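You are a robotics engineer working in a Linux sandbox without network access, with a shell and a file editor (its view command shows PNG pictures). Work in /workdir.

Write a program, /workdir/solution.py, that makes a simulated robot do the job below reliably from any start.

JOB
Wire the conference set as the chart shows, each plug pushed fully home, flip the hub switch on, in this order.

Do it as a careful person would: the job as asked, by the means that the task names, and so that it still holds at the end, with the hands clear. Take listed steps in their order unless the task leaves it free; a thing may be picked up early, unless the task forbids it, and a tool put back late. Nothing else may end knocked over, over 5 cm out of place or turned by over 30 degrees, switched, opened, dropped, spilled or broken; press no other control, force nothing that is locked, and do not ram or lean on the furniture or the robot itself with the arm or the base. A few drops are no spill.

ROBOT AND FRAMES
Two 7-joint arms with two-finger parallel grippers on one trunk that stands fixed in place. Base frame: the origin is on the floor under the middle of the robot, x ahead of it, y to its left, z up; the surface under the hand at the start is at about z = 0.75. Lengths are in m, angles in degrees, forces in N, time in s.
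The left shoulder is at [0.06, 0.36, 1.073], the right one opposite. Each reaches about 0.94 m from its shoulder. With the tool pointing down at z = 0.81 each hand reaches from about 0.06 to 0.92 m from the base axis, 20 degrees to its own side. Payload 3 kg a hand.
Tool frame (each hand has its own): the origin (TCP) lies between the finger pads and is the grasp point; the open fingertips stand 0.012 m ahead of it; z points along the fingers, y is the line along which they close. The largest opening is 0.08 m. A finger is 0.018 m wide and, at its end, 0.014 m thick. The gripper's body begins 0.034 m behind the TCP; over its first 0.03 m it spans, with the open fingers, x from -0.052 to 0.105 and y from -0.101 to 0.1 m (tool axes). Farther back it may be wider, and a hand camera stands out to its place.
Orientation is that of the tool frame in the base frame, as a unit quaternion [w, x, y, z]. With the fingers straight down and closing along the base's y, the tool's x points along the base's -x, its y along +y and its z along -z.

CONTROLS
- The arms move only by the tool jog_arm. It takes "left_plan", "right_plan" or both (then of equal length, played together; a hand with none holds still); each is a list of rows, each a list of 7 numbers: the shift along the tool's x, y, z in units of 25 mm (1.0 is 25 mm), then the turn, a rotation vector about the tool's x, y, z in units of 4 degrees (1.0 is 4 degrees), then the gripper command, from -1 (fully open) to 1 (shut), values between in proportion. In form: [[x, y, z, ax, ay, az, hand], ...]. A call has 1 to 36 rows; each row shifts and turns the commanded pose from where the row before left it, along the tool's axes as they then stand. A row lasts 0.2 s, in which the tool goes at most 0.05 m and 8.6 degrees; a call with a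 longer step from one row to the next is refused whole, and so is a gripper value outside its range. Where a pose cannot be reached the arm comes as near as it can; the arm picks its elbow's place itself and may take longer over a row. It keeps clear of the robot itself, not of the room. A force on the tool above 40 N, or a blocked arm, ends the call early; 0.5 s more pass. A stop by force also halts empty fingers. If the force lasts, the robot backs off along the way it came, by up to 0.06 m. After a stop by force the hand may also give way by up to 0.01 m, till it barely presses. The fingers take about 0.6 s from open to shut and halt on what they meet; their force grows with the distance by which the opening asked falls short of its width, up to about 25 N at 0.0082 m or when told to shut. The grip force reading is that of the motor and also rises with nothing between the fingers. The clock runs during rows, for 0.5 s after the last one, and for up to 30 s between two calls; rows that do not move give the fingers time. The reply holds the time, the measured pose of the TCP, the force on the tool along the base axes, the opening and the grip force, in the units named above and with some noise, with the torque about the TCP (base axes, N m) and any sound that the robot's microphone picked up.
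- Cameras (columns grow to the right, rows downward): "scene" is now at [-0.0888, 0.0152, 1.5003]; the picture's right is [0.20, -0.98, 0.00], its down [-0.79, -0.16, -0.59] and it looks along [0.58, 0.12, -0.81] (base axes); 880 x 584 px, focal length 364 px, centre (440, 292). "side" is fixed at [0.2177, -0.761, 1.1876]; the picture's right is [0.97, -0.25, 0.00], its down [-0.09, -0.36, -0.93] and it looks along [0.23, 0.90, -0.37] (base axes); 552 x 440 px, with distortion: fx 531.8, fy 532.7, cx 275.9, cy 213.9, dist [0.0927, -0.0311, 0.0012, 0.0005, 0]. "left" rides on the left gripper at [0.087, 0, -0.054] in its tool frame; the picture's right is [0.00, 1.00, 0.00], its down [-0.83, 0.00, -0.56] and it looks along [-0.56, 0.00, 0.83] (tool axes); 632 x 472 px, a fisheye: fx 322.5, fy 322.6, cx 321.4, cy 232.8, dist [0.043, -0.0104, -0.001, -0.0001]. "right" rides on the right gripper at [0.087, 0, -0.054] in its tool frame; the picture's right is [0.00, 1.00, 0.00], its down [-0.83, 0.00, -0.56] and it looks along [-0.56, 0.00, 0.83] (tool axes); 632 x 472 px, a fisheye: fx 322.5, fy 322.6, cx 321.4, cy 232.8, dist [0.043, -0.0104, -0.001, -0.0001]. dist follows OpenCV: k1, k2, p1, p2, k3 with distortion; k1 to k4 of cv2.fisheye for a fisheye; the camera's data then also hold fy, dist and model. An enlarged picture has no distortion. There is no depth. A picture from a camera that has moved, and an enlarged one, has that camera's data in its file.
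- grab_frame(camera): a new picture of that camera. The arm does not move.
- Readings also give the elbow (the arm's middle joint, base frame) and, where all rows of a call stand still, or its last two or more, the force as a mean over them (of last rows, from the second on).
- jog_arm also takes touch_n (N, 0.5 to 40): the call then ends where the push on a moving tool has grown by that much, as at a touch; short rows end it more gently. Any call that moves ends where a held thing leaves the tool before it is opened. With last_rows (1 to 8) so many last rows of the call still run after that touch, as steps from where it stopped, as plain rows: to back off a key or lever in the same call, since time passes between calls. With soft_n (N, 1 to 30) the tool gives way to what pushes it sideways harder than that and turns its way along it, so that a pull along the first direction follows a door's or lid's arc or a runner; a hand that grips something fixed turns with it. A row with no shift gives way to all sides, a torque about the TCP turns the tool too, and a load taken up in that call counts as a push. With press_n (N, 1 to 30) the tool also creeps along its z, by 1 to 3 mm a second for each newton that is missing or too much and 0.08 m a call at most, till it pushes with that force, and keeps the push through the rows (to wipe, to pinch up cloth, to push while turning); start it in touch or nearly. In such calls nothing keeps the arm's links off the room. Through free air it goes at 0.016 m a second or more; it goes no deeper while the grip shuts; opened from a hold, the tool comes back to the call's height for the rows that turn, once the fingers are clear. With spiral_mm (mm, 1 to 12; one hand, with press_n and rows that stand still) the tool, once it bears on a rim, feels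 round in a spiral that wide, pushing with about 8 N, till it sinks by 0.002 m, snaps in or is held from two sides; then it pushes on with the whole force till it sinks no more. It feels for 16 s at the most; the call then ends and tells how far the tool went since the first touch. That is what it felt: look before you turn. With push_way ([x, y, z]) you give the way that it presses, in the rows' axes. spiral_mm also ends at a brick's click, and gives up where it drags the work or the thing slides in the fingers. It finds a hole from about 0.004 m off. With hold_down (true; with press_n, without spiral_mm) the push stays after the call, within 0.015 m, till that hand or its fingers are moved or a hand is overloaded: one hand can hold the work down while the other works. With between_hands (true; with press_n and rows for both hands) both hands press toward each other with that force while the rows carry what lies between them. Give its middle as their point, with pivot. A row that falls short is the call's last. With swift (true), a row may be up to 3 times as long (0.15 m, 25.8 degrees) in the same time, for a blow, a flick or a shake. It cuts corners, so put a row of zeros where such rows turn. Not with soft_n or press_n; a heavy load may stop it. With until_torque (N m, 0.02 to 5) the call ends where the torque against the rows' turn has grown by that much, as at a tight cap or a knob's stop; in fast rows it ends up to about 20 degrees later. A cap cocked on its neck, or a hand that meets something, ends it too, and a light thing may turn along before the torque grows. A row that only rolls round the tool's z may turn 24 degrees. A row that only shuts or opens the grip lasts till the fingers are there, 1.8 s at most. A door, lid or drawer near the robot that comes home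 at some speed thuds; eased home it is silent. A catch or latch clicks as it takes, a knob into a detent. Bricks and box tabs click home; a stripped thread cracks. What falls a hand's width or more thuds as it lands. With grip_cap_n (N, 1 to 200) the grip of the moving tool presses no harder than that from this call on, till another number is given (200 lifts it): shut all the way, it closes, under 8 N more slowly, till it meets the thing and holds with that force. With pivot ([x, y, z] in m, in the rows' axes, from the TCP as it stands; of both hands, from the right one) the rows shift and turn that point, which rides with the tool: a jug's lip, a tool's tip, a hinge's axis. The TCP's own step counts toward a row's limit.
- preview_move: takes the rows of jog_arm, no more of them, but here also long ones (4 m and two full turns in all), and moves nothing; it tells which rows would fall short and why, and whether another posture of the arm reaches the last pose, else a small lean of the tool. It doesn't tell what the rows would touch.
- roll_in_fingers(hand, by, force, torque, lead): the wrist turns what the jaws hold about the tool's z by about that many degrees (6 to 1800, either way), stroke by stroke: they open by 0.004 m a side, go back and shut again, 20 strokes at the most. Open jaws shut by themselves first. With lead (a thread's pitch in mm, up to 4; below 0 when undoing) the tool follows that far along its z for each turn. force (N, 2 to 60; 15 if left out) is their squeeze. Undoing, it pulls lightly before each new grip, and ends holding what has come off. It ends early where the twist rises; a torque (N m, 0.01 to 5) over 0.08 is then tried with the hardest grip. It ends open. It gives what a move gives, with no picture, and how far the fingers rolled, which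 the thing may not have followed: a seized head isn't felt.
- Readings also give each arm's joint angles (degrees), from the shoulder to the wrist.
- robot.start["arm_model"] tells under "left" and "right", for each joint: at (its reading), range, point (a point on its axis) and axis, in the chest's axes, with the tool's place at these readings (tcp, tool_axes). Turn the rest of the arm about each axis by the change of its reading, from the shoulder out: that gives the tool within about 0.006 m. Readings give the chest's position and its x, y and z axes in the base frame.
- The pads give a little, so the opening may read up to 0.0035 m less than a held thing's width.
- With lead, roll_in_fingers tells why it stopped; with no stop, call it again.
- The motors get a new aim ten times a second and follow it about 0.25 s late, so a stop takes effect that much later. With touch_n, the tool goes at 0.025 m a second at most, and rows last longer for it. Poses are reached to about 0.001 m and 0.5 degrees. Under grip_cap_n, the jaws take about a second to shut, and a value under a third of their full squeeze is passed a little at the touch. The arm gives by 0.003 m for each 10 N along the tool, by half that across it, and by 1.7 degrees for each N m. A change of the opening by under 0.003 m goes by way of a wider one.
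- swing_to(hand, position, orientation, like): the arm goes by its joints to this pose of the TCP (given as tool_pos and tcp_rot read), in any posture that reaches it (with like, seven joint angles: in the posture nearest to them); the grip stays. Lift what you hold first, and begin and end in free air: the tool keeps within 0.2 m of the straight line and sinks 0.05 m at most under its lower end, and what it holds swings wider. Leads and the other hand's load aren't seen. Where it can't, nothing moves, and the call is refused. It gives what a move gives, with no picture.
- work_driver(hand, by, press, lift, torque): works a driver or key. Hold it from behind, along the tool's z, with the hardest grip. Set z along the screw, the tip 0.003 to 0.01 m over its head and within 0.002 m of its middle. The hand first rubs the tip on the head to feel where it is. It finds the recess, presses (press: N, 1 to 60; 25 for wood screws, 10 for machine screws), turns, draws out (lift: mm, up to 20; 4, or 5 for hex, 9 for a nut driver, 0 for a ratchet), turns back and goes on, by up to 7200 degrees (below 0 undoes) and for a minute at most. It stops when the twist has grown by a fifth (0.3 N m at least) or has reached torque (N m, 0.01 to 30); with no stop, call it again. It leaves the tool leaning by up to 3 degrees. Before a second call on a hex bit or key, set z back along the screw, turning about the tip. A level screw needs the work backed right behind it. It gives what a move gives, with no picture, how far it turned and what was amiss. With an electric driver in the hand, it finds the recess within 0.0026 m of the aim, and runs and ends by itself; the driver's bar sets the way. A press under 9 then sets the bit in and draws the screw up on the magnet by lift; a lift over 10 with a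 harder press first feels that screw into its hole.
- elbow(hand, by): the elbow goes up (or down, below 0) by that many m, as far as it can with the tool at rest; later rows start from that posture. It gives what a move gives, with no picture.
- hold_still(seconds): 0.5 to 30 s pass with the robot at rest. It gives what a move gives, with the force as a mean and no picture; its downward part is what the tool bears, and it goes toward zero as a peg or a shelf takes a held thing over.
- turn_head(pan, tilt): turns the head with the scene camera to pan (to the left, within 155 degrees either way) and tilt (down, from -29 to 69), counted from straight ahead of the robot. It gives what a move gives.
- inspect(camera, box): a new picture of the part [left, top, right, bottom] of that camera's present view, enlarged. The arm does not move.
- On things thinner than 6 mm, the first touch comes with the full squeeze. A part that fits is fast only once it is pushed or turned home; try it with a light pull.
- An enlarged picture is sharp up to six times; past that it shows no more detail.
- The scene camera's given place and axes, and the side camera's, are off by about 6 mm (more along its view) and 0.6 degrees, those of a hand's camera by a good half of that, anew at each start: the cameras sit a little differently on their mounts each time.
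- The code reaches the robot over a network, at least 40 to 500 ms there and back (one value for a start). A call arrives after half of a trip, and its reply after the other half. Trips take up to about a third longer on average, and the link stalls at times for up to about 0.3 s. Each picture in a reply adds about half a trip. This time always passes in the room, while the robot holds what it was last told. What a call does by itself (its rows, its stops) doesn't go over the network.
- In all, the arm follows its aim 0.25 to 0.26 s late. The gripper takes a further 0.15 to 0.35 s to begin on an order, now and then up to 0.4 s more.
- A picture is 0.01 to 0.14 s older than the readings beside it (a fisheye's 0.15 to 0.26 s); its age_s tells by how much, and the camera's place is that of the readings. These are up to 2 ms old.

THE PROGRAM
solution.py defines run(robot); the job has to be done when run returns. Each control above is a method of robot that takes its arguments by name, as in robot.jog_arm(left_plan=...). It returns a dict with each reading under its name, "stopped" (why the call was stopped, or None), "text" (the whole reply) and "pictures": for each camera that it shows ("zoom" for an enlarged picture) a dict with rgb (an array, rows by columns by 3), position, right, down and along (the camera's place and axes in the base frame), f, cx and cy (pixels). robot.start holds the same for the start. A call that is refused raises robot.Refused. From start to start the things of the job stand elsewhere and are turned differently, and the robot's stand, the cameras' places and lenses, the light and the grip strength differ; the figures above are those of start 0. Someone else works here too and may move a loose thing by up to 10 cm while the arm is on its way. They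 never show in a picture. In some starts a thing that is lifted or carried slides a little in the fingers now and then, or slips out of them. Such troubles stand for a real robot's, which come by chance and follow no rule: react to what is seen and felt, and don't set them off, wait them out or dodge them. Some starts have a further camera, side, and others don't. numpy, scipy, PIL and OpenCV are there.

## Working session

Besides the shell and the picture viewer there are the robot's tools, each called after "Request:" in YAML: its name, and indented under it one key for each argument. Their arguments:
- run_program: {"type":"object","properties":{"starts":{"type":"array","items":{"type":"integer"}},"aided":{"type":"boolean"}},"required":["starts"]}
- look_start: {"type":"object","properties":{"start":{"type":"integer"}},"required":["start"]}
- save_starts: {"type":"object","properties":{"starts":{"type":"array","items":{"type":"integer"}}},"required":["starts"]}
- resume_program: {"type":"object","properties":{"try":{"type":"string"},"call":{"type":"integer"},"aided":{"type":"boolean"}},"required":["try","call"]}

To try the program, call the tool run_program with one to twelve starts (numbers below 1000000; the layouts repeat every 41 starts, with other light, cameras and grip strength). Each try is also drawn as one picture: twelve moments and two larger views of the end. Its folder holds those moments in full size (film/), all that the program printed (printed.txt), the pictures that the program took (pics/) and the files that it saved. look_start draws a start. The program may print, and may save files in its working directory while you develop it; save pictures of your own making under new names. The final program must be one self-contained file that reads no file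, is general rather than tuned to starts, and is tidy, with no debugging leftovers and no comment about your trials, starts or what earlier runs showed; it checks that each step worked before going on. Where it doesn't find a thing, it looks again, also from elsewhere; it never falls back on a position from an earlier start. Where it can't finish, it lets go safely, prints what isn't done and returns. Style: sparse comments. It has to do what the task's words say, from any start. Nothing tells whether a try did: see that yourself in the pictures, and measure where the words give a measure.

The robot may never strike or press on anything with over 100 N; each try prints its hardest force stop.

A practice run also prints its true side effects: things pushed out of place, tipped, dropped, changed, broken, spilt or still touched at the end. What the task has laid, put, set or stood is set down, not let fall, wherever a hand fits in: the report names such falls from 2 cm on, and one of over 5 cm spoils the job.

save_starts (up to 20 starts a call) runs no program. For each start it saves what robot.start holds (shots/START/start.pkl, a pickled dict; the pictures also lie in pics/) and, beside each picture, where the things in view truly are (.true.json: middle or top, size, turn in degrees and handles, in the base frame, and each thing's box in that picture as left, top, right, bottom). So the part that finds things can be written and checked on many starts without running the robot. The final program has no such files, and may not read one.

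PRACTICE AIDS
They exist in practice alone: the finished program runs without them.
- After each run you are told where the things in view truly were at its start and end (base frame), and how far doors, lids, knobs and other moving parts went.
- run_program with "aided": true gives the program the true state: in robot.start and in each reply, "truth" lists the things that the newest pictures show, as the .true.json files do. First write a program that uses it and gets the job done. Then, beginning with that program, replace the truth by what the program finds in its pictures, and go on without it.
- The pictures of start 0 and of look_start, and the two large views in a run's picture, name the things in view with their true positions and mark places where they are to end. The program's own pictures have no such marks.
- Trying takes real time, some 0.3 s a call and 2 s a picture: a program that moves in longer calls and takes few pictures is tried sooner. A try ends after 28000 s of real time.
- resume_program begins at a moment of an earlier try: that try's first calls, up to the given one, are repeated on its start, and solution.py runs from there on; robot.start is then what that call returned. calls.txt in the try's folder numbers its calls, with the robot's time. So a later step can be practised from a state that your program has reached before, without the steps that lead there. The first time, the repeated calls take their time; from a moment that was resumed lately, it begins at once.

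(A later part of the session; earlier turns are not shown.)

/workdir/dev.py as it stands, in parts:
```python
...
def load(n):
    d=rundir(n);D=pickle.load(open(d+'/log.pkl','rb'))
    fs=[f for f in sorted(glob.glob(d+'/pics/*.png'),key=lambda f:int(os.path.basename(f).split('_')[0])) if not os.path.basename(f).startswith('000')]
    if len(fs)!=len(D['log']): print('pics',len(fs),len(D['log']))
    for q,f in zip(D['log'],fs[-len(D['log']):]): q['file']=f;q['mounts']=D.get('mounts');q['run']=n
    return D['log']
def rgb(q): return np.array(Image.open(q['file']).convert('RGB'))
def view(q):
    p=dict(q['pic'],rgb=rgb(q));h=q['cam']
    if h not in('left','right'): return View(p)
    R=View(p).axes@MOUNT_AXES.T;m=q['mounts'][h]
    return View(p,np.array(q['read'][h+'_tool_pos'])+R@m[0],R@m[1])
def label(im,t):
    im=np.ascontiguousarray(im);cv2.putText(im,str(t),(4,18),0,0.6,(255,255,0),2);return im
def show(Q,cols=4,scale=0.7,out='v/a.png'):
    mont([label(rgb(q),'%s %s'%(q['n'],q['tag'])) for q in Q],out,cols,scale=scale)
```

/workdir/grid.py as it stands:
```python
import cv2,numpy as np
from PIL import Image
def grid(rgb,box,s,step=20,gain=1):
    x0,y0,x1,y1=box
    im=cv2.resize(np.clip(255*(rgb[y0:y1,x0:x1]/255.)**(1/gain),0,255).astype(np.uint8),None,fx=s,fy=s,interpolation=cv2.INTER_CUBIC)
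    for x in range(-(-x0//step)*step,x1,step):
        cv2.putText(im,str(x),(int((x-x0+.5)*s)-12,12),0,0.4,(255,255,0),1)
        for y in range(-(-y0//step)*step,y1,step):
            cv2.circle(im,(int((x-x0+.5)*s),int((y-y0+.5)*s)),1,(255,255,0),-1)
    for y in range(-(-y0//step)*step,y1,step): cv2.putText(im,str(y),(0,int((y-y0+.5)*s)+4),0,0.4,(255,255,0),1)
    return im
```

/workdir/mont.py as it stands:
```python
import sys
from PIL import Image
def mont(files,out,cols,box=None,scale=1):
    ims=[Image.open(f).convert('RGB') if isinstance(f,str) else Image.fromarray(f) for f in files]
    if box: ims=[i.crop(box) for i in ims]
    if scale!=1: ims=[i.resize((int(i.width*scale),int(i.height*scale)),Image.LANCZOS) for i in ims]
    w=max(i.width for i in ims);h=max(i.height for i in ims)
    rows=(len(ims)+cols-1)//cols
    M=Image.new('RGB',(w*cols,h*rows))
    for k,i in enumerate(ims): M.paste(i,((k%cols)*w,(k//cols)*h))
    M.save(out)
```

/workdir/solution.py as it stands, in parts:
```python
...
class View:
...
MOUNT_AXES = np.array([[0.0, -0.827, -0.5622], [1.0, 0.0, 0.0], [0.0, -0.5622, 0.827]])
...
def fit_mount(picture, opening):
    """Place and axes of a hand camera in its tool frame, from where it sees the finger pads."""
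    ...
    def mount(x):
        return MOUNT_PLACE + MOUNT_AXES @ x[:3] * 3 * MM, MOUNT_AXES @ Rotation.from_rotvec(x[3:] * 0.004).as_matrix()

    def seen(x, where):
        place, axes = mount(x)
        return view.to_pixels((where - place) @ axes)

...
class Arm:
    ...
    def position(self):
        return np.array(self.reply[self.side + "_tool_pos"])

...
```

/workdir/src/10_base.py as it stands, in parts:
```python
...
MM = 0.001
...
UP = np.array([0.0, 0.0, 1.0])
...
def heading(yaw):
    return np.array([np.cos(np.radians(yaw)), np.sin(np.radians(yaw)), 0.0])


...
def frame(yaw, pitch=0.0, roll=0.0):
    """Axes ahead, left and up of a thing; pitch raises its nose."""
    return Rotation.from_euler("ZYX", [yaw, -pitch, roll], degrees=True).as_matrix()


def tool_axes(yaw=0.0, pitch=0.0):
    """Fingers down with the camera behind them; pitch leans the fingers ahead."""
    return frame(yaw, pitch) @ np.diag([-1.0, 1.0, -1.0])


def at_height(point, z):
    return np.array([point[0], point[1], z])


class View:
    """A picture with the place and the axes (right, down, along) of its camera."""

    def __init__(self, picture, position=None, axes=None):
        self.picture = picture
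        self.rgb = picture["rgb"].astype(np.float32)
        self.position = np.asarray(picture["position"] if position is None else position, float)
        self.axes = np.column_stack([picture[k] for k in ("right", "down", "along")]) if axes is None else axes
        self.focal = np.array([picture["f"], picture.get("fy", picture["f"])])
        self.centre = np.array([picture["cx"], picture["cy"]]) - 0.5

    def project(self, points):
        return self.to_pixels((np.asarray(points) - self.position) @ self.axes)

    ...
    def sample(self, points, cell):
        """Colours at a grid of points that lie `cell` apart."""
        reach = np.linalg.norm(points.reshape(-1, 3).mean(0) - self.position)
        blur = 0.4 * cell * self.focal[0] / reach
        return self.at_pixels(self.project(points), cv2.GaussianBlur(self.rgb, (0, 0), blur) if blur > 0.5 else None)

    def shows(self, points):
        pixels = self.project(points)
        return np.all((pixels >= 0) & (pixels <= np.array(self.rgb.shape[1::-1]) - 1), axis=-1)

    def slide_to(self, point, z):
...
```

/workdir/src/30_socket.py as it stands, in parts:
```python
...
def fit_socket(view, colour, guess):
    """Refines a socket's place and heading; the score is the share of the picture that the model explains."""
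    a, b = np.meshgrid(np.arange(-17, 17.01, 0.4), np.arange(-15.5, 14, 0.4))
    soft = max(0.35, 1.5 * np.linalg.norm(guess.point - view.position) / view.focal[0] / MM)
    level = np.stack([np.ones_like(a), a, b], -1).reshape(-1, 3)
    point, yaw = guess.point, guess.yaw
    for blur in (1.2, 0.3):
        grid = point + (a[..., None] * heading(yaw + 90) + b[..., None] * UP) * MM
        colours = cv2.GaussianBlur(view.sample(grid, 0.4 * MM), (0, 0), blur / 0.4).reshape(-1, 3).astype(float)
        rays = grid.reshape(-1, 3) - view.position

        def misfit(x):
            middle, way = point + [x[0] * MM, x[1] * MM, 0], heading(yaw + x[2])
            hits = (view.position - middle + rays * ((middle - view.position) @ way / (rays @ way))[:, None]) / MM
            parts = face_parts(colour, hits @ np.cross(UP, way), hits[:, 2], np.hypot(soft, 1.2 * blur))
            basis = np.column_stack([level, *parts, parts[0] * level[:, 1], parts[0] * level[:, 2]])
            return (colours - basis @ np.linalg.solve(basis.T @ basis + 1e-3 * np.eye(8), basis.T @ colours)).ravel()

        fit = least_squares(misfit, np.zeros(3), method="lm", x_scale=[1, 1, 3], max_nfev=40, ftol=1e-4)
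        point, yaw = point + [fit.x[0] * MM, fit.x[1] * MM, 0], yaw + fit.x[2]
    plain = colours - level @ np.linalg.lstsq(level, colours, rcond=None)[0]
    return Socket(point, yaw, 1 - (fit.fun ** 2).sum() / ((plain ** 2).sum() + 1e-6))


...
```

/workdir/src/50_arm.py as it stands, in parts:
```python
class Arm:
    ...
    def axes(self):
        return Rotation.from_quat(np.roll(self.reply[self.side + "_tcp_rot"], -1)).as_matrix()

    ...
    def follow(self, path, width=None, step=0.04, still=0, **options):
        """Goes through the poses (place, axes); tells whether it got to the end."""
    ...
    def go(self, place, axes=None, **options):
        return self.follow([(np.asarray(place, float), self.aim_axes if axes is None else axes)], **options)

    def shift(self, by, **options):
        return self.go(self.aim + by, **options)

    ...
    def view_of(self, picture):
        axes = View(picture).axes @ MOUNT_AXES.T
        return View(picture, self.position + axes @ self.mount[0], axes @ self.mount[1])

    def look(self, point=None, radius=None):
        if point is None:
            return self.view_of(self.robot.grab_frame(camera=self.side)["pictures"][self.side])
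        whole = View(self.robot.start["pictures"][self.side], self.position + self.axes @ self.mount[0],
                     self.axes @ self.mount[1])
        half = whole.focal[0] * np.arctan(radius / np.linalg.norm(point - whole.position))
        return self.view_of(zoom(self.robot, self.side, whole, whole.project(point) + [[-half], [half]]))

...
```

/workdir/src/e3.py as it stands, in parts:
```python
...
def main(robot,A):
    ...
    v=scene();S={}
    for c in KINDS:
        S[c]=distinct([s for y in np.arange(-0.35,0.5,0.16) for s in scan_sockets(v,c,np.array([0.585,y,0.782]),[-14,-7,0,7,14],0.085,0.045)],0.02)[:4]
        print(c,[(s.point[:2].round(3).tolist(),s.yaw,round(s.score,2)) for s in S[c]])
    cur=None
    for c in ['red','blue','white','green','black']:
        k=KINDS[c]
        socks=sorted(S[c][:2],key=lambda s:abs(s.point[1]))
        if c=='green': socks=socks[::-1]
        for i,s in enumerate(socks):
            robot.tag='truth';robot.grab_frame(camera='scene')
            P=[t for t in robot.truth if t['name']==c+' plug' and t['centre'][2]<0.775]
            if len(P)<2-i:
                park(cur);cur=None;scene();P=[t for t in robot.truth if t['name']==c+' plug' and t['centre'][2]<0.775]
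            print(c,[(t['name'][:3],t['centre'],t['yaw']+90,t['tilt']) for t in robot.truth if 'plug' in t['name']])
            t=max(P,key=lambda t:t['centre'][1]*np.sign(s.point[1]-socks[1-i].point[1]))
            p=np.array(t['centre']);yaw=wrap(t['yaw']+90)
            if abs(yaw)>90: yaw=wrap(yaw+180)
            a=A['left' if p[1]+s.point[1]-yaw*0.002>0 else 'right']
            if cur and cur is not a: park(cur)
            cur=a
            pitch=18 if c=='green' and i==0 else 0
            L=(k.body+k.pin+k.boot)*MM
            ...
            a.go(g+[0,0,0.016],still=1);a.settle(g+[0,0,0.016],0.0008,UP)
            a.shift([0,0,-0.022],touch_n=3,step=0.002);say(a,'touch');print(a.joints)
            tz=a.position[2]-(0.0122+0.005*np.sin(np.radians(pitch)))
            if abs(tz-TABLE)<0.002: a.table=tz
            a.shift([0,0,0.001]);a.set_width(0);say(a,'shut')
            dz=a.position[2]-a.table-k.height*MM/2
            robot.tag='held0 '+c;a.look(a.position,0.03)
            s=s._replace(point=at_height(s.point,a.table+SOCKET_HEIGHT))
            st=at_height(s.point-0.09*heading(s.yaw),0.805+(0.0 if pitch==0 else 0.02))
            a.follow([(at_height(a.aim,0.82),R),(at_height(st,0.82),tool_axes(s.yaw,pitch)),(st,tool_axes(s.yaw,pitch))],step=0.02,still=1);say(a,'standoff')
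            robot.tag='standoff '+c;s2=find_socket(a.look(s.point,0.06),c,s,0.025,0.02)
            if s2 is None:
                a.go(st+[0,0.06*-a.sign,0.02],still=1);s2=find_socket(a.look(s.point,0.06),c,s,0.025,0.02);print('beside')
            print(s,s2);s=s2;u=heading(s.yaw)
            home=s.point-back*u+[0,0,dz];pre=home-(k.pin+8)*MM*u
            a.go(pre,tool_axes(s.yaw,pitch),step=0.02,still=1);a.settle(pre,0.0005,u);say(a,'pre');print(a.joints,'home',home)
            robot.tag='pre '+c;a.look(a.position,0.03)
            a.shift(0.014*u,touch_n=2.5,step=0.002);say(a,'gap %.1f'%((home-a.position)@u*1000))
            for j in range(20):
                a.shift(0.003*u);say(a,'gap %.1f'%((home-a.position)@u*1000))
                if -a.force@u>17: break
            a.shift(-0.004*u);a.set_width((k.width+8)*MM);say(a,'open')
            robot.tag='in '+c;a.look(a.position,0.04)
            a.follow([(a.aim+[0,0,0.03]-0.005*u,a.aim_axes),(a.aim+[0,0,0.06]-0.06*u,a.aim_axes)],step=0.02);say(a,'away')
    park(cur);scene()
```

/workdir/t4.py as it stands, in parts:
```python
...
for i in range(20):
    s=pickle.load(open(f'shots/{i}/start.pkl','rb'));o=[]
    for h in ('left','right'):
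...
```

View /workdir/v/a.png

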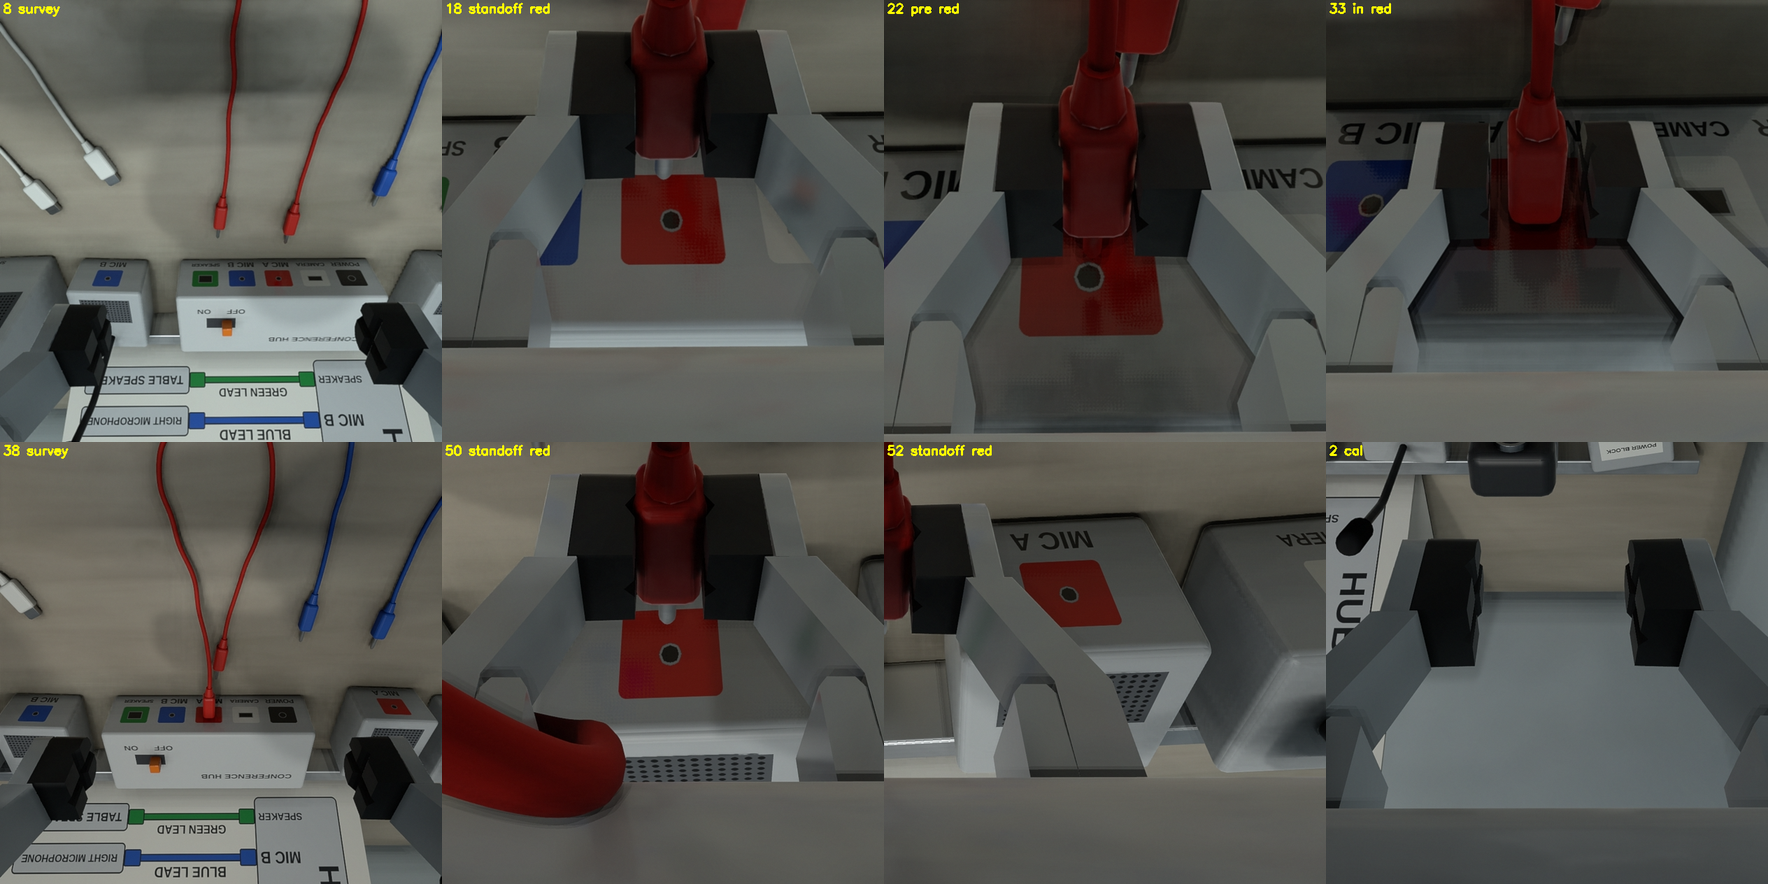

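View /workdir/runs/005_start3/film.png

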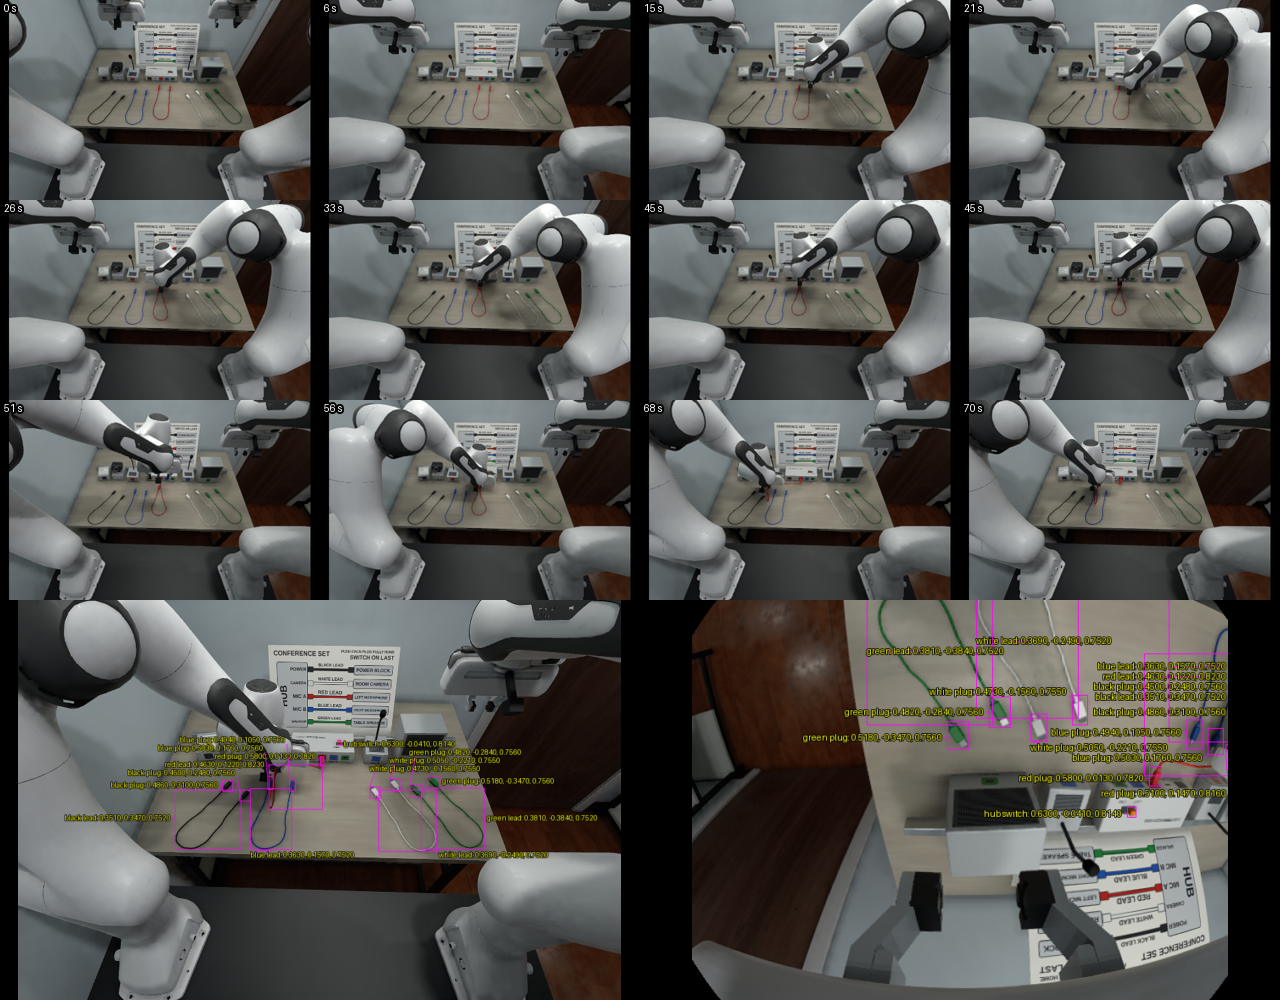

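```bash
cd /workdir; python3 -c "
from dev import *
L=load(5)
for q in L: print(q['n'],q['tag'],[ (t['centre'],t.get('corners'),t.get('top_z')) for t in q['truth'] if t['name']=='red lead'])"
```

```text
2 cal [([0.4, 0.003, 0.752], [[0.313, -0.02, 0.752], [0.51, -0.045, 0.756], [0.517, 0.026, 0.756], [0.322, 0.042, 0.752]], 0.756)]
4 cal [([0.4, 0.003, 0.752], [[0.313, -0.02, 0.752], [0.51, -0.045, 0.756], [0.517, 0.026, 0.756], [0.322, 0.042, 0.752]], 0.756)]
5 scene [([0.4, 0.003, 0.752], [[0.313, -0.02, 0.752], [0.51, -0.045, 0.756], [0.517, 0.026, 0.756], [0.322, 0.042, 0.752]], 0.756)]
6 truth [([0.4, 0.003, 0.752], [[0.313, -0.02, 0.752], [0.51, -0.045, 0.756], [0.517, 0.026, 0.756], [0.322, 0.042, 0.752]], 0.756)]
8 survey [([0.4, 0.003, 0.752], [[0.313, -0.02, 0.752], [0.51, -0.045, 0.756], [0.517, 0.026, 0.756], [0.322, 0.042, 0.752]], 0.756)]
10 hover red [([0.4, 0.003, 0.752], [[0.313, -0.02, 0.752], [0.51, -0.045, 0.756], [0.517, 0.026, 0.756], [0.322, 0.042, 0.752]], 0.756)]
16 held0 red [([0.4, 0.003, 0.752], [[0.313, -0.02, 0.752], [0.51, -0.045, 0.756], [0.517, 0.026, 0.756], [0.322, 0.042, 0.752]], 0.756)]
18 standoff red [([0.394, 0.014, 0.762], [[0.31, 0.034, 0.752], [0.308, -0.021, 0.753], [0.517, 0.026, 0.756], [0.517, 0.026, 0.756]], 0.798)]
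22 pre red [([0.414, 0.021, 0.758], [[0.327, 0.045, 0.752], [0.335, -0.012, 0.752], [0.533, 0.014, 0.782], [0.517, 0.026, 0.756]], 0.782)]
33 in red [([0.428, 0.02, 0.758], [[0.341, 0.046, 0.752], [0.354, -0.016, 0.752], [0.558, 0.014, 0.782], [0.558, 0.014, 0.782]], 0.782)]
35 truth [([0.428, 0.02, 0.758], [[0.341, 0.046, 0.752], [0.354, -0.016, 0.752], [0.558, 0.014, 0.782], [0.558, 0.014, 0.782]], 0.782)]
38 survey [([0.428, 0.02, 0.758], [[0.341, 0.046, 0.752], [0.354, -0.016, 0.752], [0.558, 0.014, 0.782], [0.558, 0.014, 0.782]], 0.782)]
40 hover red [([0.428, 0.02, 0.758], [[0.341, 0.046, 0.752], [0.354, -0.016, 0.752], [0.558, 0.014, 0.782], [0.558, 0.014, 0.782]], 0.782)]
48 held0 red [([0.431, 0.025, 0.755], [[0.342, 0.045, 0.752], [0.357, -0.013, 0.752], [0.558, 0.013, 0.781], [0.558, 0.013, 0.781]], 0.781)]
50 standoff red [([0.477, 0.157, 0.812], [[0.387, 0.192, 0.812], [0.557, 0.014, 0.782], [0.557, 0.014, 0.782], [0.454, 0.214, 0.791]], 0.85)]
52 standoff red [([0.463, 0.122, 0.823], [[0.372, 0.148, 0.812], [0.557, 0.013, 0.782], [0.557, 0.013, 0.782], [0.397, 0.162, 0.787]], 0.868)]
```

```bash
cd /workdir; python3 - <<'E'
s=open('src/10_base.py').read()
s=s.replace('''        self.centre = np.array([picture["cx"], picture["cy"]]) - 0.5
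''','''        self.centre = np.array([picture["cx"], picture["cy"]]) - 0.5
        self.clear = np.pad(np.ones(np.array(self.rgb.shape[:2]) - 2, np.float32), 1)
''')
s=s.replace('''        pixels = self.project(points)
        return np.all((pixels >= 0) & (pixels <= np.array(self.rgb.shape[1::-1]) - 1), axis=-1)
''','''        pixels = np.clip(self.project(points), 0, np.array(self.clear.shape[::-1]) - 1).round().astype(int)
        return self.clear[pixels[..., 1], pixels[..., 0]] > 0

    def hide(self, corners):
        outline = cv2.convexHull(np.clip(self.project(corners), -1e4, 1e4).astype(np.int32))
        cv2.fillConvexPoly(self.clear, outline, 0)
''')
s=s.replace('''class View:''','''def box_corners(xs, ys, zs):
    return np.array([(x, y, z) for x in xs for y in ys for z in zs], float)


class View:''')
open('src/10_base.py','w').write(s)
s=open('src/50_arm.py').read()
s=s.replace('''        return View(picture, self.position + axes @ self.mount[0], axes @ self.mount[1])
''','''        view = View(picture, self.position + axes @ self.mount[0], axes @ self.mount[1])
        inner = self.opening / 2 / MM
        parts = [box_corners((-10, 10), (inner - 1, inner + 15), (-7, 11)),
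                 np.vstack([box_corners((-10, 10), (inner + 7, inner + 16), [-6]),
                            box_corners((-11.5, 11.5), (inner + 14, inner + 27), (-21, -36))])]
        for part in parts + [p * [1, -1, 1] for p in parts] + [box_corners((-80, 20), (-100, 100), (-33, -50))]:
            view.hide(self.position + part @ axes.T * MM)
        return view
''')
open('src/50_arm.py','w').write(s)
s=open('src/30_socket.py').read()
s=s.replace('''    level = np.stack([np.ones_like(a), a, b], -1).reshape(-1, 3)
''','')
s=s.replace('''        colours = cv2.GaussianBlur(view.sample(grid, 0.4 * MM), (0, 0), blur / 0.4).reshape(-1, 3).astype(float)
        rays = grid.reshape(-1, 3) - view.position
''','''        seen = ndimage.minimum_filter(view.shows(grid), 1 + 2 * int(blur / 0.3))
        if seen.mean() < 0.3:
            return guess._replace(score=0.0)
        colours = cv2.GaussianBlur(view.sample(grid, 0.4 * MM), (0, 0), blur / 0.4)[seen].astype(float)
        rays, level = grid[seen] - view.position, np.stack([np.ones_like(a), a, b], -1)[seen]
''')
open('src/30_socket.py','w').write(s)
s=open('src/e3.py').read()
s=s.replace("if c=='green': socks=socks[::-1]","socks=socks[::-1]")
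s=s.replace("st=at_height(s.point-0.09*heading(s.yaw),0.805+(0.0 if pitch==0 else 0.02))","st=at_height(s.point-0.06*heading(s.yaw)-0.045*a.sign*heading(s.yaw+90),0.86)")
s=s.replace("(at_height(st,0.82),tool_axes(s.yaw,pitch)),(st,","(st,")
s=s.replace("a.go(pre,tool_axes(s.yaw,pitch),step=0.02,still=1)","robot.tag='held1 '+c;a.look(a.position,0.03);a.follow([(pre-0.01*u+0.025*UP,tool_axes(s.yaw,pitch)),(pre,tool_axes(s.yaw,pitch))],step=0.02,still=1)")
s=s.replace("robot.tag='pre '+c;a.look(a.position,0.03)","robot.tag='pre '+c;v=a.look(a.position,0.03);v.hide(a.position-dz*UP+box_corners((-20,18+k.pin),(-9,9),(-6,4))@frame(s.yaw).T*MM);v.hide(a.position-dz*UP+box_corners((-20,18),(-9,9),(-6,8))@frame(s.yaw).T*MM);print(fit_socket(v,c,s))")
s=s.replace("a.shift(-0.004*u);","a.go(a.position);")
s=s.replace("print(c,[(t['name'][:3],t['centre'],t['yaw']+90,t['tilt']) for t in robot.truth if 'plug' in t['name']])","print(c,[(t['centre'],t['yaw']+90,t['tilt'],t['size']) for t in robot.truth if c+' plug' in t['name']])")
open('src/e3.py','w').write(s)
E
cat > t5.py <<'E'
from dev import *
L=load(5);S=pickle.load(open('shots/3/start.pkl','rb'))
def ray(v,u): d=v.axes@np.r_[(np.array(u)-v.centre)/v.focal,1];return v.position,d/np.linalg.norm(d)
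def tri(*rs):
    A=sum(np.eye(3)-np.outer(d,d) for p,d in rs);b=sum((np.eye(3)-np.outer(d,d))@p for p,d in rs);return np.linalg.solve(A,b)
c=S['pictures']['scene']['position']
def sray(x,y): d=np.array([x-0.009,y+0.003,0.756])-c;return c,d/np.linalg.norm(d)
print('goose tip',tri(ray(view(L[0]),(40,135)),sray(0.8575,0.25)))
p,d=sray(0.9-0.0025*57,-0.35);print('speaker top front',p+d*(0.587-p[0])/d[0])
from grid import grid
mont([grid(rgb(L[5]),(220,130,420,480),2.5,20,1.3),grid(rgb(L[2]),(0,0,880,350),1.5,40)],'v/a.png',2)
E
python3 t5.py; cat src/{10_base,20_mount,30_socket,50_arm,rec,e3}.py > solution.py
```

```text
goose tip [0.6328 0.1957 0.9247]
speaker top front [ 0.587  -0.2796  0.8996]
```

Request:
run_program:
  starts: [3]
  aided: true

```text
start 3: the program crashed; ended at 148 s after 111 calls; force stops 0; side effects: conf mic a tipped; conf red lead is still touched; picture: runs/006_start3/film.png
truly, at the start (base frame, m): black lead middle [0.351, 0.347, 0.752]; black plug middle [0.486, 0.31, 0.756], turned -120.0 degrees; black plug middle [0.45, 0.248, 0.756], turned -120.0 degrees; white lead middle [0.369, -0.249, 0.752]; white plug middle [0.473, -0.156, 0.755], turned -63.0 degrees; white plug middle [0.505, -0.221, 0.755], turned -63.0 degrees; red lead middle [0.4, 0.003, 0.752]; red plug middle [0.541, 0.024, 0.756], turned -96.0 degrees; red plug middle [0.533, -0.048, 0.756], turned -96.0 degrees; blue lead middle [0.363, 0.157, 0.752]; blue plug middle [0.503, 0.176, 0.756], turned -97.0 degrees; blue plug middle [0.494, 0.105, 0.756], turned -97.0 degrees; green lead middle [0.381, -0.384, 0.752]; green plug middle [0.482, -0.284, 0.756], turned -60.0 degrees; green plug middle [0.518, -0.347, 0.756], turned -60.0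 degrees; hub switch middle [0.629, -0.041, 0.814], slid to 0.0 (shut 0.0, open 0.012)
truly, at the end (base frame, m): black lead middle [0.351, 0.347, 0.752]; black plug middle [0.486, 0.31, 0.756], turned -120.0 degrees; black plug middle [0.45, 0.248, 0.756], turned -120.0 degrees; white lead middle [0.369, -0.249, 0.752]; white plug middle [0.473, -0.156, 0.755], turned -63.0 degrees; white plug middle [0.505, -0.221, 0.755], turned -63.0 degrees; red lead middle [0.487, -0.056, 0.798]; red plug middle [0.55, -0.099, 0.843], turned -13.0 degrees; red plug middle [0.58, 0.01, 0.782], turned -87.0 degrees; blue lead middle [0.443, -0.057, 0.76]; blue plug middle [0.491, 0.145, 0.756], turned -5.0 degrees; blue plug middle [0.572, -0.161, 0.781], turned -94.0 degrees; green lead middle [0.381, -0.384, 0.752]; green plug middle [0.482, -0.284, 0.756], turned -60.0 degrees; green plug middle [0.518, -0.347, 0.756], turned -60.0 degrees; hub switch middle [0.629, -0.042, 0.814], slid to 0.0 (shut 0.0, open 0.012)
truly, parts that move: hub switch slides from 0 (shut) to 12 (open) mm: 0 at the start, 0 to 0 on the way, 0 at the end
9.3 r shut [489.  105.8 763.3] e [ 1.3  0.  -0.2] F [-0.2  0.5  0.6] w 0.0111
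#78 103.7 r standoff [ 537.4 -123.9  858.8] e [-1.2 -1.5 -1.2] F [ 1.1  0.1 -0.9] w 0.0111
Socket(point=array([ 0.5986, -0.1674,  0.7823]), yaw=0, score=0.9139763116836548) Socket(point=array([ 0.591 , -0.1645,  0.7823]), yaw=np.float64(-2.334436158314359), score=np.float64(0.9703118390466372))
#83 108.6 r pre [ 550.9 -163.3  789.4] e [-1.1 -1.5 -1.2] F [-0.3 -0.3 -0.7] w 0.0111
[  4.1  28.   15.8 129.9 -17.9  24.1  37.2] home [ 0.574  -0.1638  0.7893]
Socket(point=array([ 0.5903, -0.1647,  0.7823]), yaw=np.float64(-2.414991246680274), score=np.float64(0.9009257943917538))
#85 111.0 r gap 16.7 [ 557.3 -162.8  789.7] e [0. 0. 0.] F [-1.8 -0.3 -0.2] w 0.0111 touch
#86 111.9 r gap 13.9 [ 560.1 -163.   790.2] e [-0.2 -0.1  0.5] F [-3.4  2.7  0.1] w 0.0111
#87 112.9 r gap 12.0 [ 562.  -161.8  790.4] e [-1.3  1.2  0.7] F [-8.   0.6  2.1] w 0.0111
#88 113.8 r gap 9.9 [ 564.1 -162.   790.1] e [-2.2  1.2  0.4] F [-9.   1.9  2.3] w 0.0111
#89 114.8 r gap 7.1 [ 566.9 -162.6  791.2] e [-2.4  0.7  1.5] F [-9.8  1.2  3.4] w 0.0111
#90 115.8 r gap 5.9 [ 568.1 -162.6  791.4] e [-4.2  0.8  1.7] F [-13.6   0.5   4.6] w 0.0111
#91 116.7 r gap 4.1 [ 569.9 -163.3  791.5] e [-5.4  0.2  1.8] F [-20.9  -0.1   7.5] w 0.0111
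#93 119.5 r open [ 568.3 -160.3  791.5] e [-1.6  3.   0. ] F [-2.4  1.5 -1.7] w 0.02
#95 121.8 r away [ 510.2 -160.5  852.4] e [0.3 0.4 0.9] F [ 1.  -0.4  0. ] w 0.02
blue [([0.533, 0.199, 0.756], 59.0, 90, [0.012, 0.012, 0.051]), ([0.572, -0.161, 0.781], -4.0, 92, [0.012, 0.012, 0.051])]
#104 134.5 l touch [530.3 194.1 774.4] e [0. 0. 0.] F [0.4 0.3 1.3] w 0.0201 touch
[ 10.4  26.3   7.4 135.7 -11.5  18.3  86.6]
#106 141.2 l shut [529.6 193.9 775. ] e [-0.7 -0.2 -0.4] F [ 0.5 -0.8  0.7] w 0.0035
#108 146.0 l standoff [539.7 -71.1 860.3] e [-1.1  2.6  0.3] F [-0.8  2.1 -1.6] w 0.0035
beside
Socket(point=array([ 0.6008, -0.0287,  0.7819]), yaw=0, score=0.8804423213005066) None
real 258
Traceback (most recent call last):
  File "solution.py", line 411, in run
    try: main(robot,A)
         ~~~~^^^^^^^^^
  File "solution.py", line 462, in main
    print(s,s2);s=s2;u=heading(s.yaw)
                               ^^^^^
AttributeError: 'NoneType' object has no attribute 'yaw'
```

```bash
cd /workdir; sed -n 8,52p runs/006_start3/printed.txt | sed 's/np.float64//g; s/Socket(point=array//g' | cut -c1-200; python3 -c "
from dev import *
L=load(6);show([q for q in L if q['tag'].startswith(('survey','in '))]+[q for q in L if q['tag'].startswith('stand')][:1],scale=0.65)"
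```

```text
red [([0.541, 0.024, 0.756], -6.0, 90, [0.012, 0.012, 0.051]), ([0.533, -0.048, 0.756], -6.0, 90, [0.012, 0.012, 0.051])]
#13 21.5 l touch [537.4  25.3 762.4] e [0. 0. 0.] F [0.8 0.6 0.2] w 0.0193 touch
[ 22.   37.2  12.  117.5 -16.   26.9  39.9]
#15 23.6 l shut [537.4  25.3 763.5] e [0.  0.  0.1] F [ 0.3 -0.3 -0.2] w 0.0112
#17 27.1 l standoff [524.7 160.1 858.5] e [-2.2 -0.4 -1.5] F [-0.9 -1.1 -0.1] w 0.0112
([0.592 , 0.1978, 0.7822]), yaw=-7, score=0.9459313154220581) ([0.5817, 0.2001, 0.7822]), yaw=(-2.8342660540122666), score=(0.9802616946889307))
#20 30.1 l pre [541.9 202.2 789.4] e [-0.8  0.2 -0.1] F [ 0.7  0.1 -0.5] w 0.0112
[  6.8  24.9   9.8 134.6 -11.3  21.2  23.4] home [0.5647 0.2009 0.7895]
([0.5805, 0.2006, 0.7822]), yaw=(-3.543220578633148), score=(0.9603826402949622))
#22 33.0 l gap 11.1 [553.6 200.9 788.7] e [0. 0. 0.] F [-1.2  0.2 -0.6] w 0.0112 touch
#23 33.9 l gap 8.4 [556.3 201.3 789.3] e [-0.3  0.5  0.6] F [-1.9  2.4  0.7] w 0.0112
#24 34.9 l gap 6.0 [558.7 201.  789.3] e [-0.9  0.4  0.6] F [-3.6  2.7  2.8] w 0.0112
#25 35.9 l gap 3.8 [560.9 201.1 789.5] e [-1.7  0.6  0.8] F [-4.9  2.2  2.3] w 0.0112
#26 36.8 l gap 1.1 [563.6 199.9 789.4] e [-2.  -0.4  0.7] F [-5.9  1.7  3.2] w 0.0112
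#27 37.8 l gap -1.4 [566.1 199.9 789.2] e [-2.5 -0.3  0.5] F [-6.3  1.   2.1] w 0.0112
#28 38.7 l gap -5.6 [570.3 199.9 789.4] e [-1.3 -0.1  0.7] F [-4.1  0.1  0.8] w 0.0112
#29 39.7 l gap -8.0 [572.7 199.6 789.3] e [-1.9 -0.3  0.6] F [-6.7  0.2  2.2] w 0.0112
#30 40.7 l gap -10.2 [574.8 198.6 789.3] e [-2.8 -1.1  0.6] F [-9.6 -0.6  2.7] w 0.0112
#31 41.6 l gap -12.7 [577.3 198.5 789.4] e [-3.3 -1.1  0.7] F [-10.5  -2.1   3.8] w 0.0112 heard: snap
#32 42.6 l gap -13.0 [577.6 198.1 789.5] e [-6.  -1.3  0.8] F [-18.   -0.9   5.5] w 0.0112
#34 45.1 l open [577.4 197.8 789.1] e [-0.2 -0.3 -0.4] F [ 0.8  0.7 -0.2] w 0.0205
#36 47.5 l away [519.8 202.3 849. ] e [ 2.1  1.2 -0.5] F [-0.4  0.3 -0.5] w 0.0205
red [([0.581, 0.197, 0.782], -2.0, 90, [0.012, 0.012, 0.051]), ([0.534, -0.046, 0.756], -26.0, 90, [0.012, 0.012, 0.051])]
#44 58.8 l touch [529.6 -43.9 762.1] e [0. 0. 0.] F [ 0.6 -0.7  0. ] w 0.0195 touch
[ 23.6  42.2  16.8 108.8 -21.4  32.   28.7]
#46 61.1 l shut [528.7 -43.8 763.4] e [-0.9  0.1  0.3] F [-0.7 -0.2 -0.1] w 0.011
#48 63.9 l standoff [540.3 -35.3 860.5] e [-0.5  0.   0.5] F [ 0.2 -0.1 -0.1] w 0.011
([0.6008, 0.0097, 0.7819]), yaw=0, score=0.9126810431480408) ([0.5924, 0.0124, 0.7819]), yaw=(-0.03923262968570514), score=(0.984665539047905))
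#53 68.9 l pre [553.2  12.2 789.2] e [-0.2 -0.6  0. ] F [-0.4  0.3 -0.2] w 0.011
[ 22.1  36.   12.7 113.9 -14.1  31.7  44.5] home [0.5754 0.0124 0.7894]
([0.5925, 0.0126, 0.7819]), yaw=(0.5846766909950798), score=(0.970646238400683))
#55 71.7 l gap 12.2 [563.2  12.7 789.5] e [0. 0. 0.] F [ 0.4  0.3 -1.8] w 0.011 touch
#56 72.7 l gap 10.5 [564.9  12.8 789.5] e [-1.3  0.1  0. ] F [-3.5 -0.5  0.5] w 0.011
#57 73.6 l gap 7.7 [567.7  12.9 789.6] e [-1.5  0.2  0.1] F [-2.9  0.5  0.3] w 0.011
#58 74.6 l gap 6.1 [569.3  12.7 789.5] e [-2.9  0.   0. ] F [-9.   4.   2.4] w 0.011
#59 75.6 l gap 5.2 [570.2  12.6 789.3] e [-5.  -0.1 -0.2] F [-11.7   2.9   3.5] w 0.011
#60 76.5 l gap 0.9 [574.5  12.7 789.6] e [-3.7  0.   0.1] F [-9.9  1.9  1.7] w 0.011 heard: snap
#61 77.5 l gap 0.9 [574.5  12.7 789.6] e [-6.7  0.   0.1] F [-17.2   3.8   4.1] w 0.011
#63 79.8 l open [574.5  12.7 789.5] e [ 0.   0.  -0.1] F [1.4 0.2 0.3] w 0.0202
#65 82.1 l away [513.8  12.3 848.4] e [-0.7 -0.4 -1.2] F [ 0.1  0.  -0.8] w 0.0202
blue [([0.503, 0.176, 0.756], -7.0, 90, [0.012, 0.012, 0.051]), ([0.494, 0.105, 0.756], -7.0, 90, [0.012, 0.012, 0.051])]
#74 96.9 r touch [487.7 105.8 762.5] e [0. 0. 0.] F [-0.3 -0.6  0.6] w 0.0205 touch
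[ 30.5  43.8  17.  105.6 -21.6  33.8  68. ]
#76 99.3 r shut [489.  105.8 763.3] e [ 1.3  0.  -0.2] F [-0.2  0.5  0.6] w 0.0111
#78 103.7 r standoff [ 537.4 -123.9  858.8] e [-1.2 -1.5 -1.2] F [ 1.1  0.1 -0.9] w 0.0111
```

View /workdir/v/a.png

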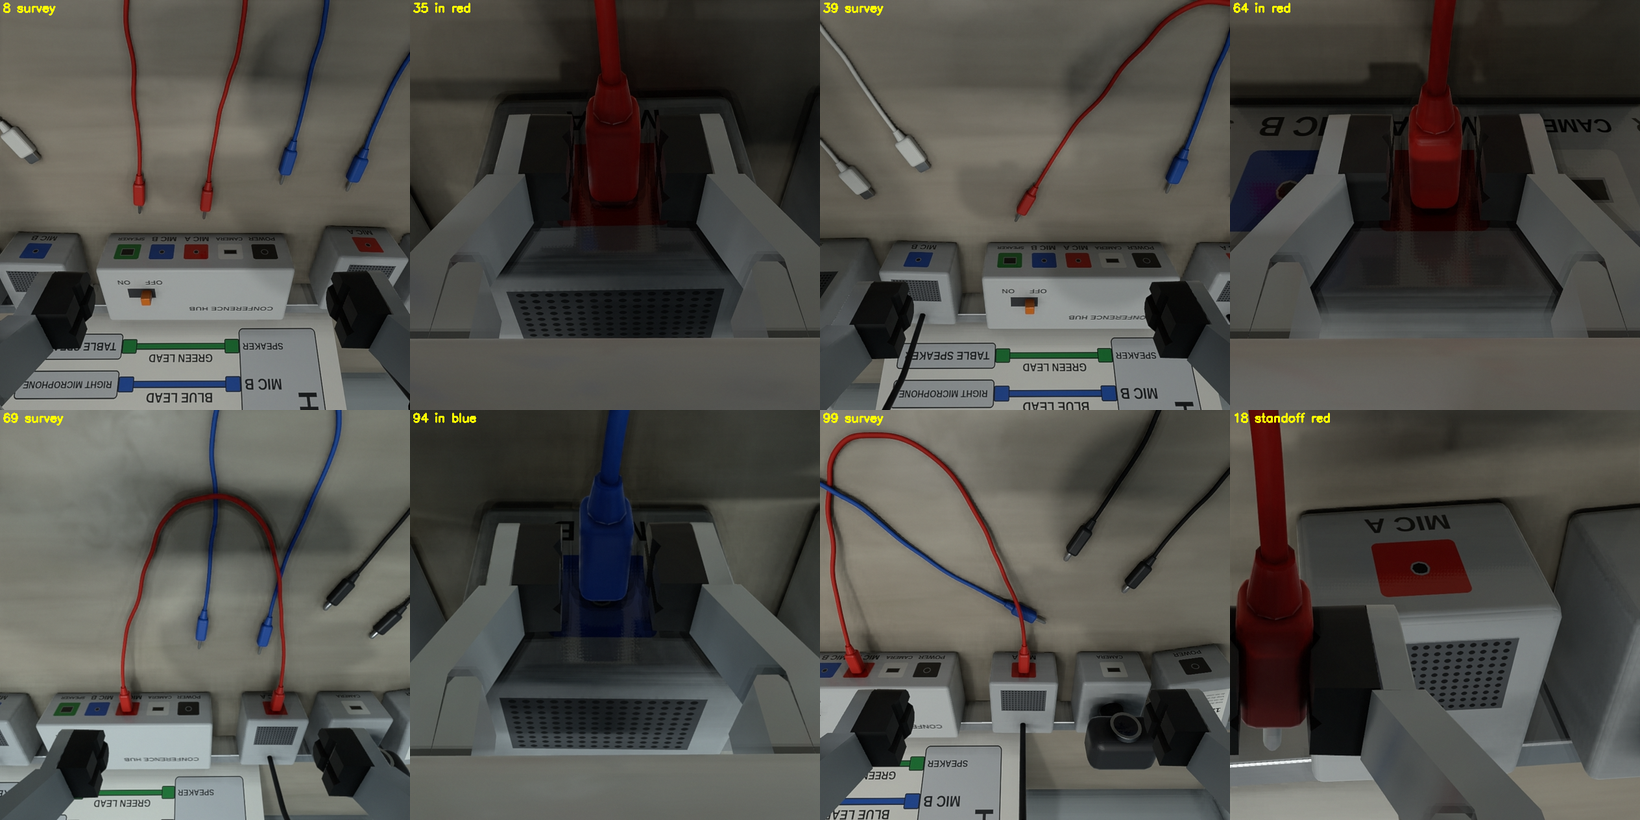

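```bash
cd /workdir
cat > t6.py <<'E'
from dev import *
out=[]
for i in (0,7,12,13,15,4):
    s=pickle.load(open(f'shots/{i}/start.pkl','rb'));p=s['pictures']['left']
    m=fit_mount(p,s['left_opening']);R=View(p).axes@MOUNT_AXES.T;v=View(p,np.array(s['left_tool_pos'])+R@m[0],R@m[1])
    X,Y=np.meshgrid(np.arange(0.95,0.52,-0.001),np.arange(0.7,0.1,-0.001),indexing='ij')
    im=np.clip(v.sample(np.stack([X,Y,X*0+0.805],-1),0.001)*1.4,0,255).astype(np.uint8)
    for a in range(0,430,50):
        cv2.putText(im,'%.2f'%(0.95-a/1000),(0,a+4),0,0.4,(255,255,0),1)
        for b in range(0,600,50): im[a:a+2,b:b+2]=(255,255,0);cv2.putText(im,'%.2f'%(0.7-b/1000),(b-12,425),0,0.4,(255,255,0),1)
    out.append(label(im,'    %d cam %s'%(i,v.position.round(2))))
mont(out,'v/a.png',3)
E
python3 t6.py
```

```text
(no output)
```

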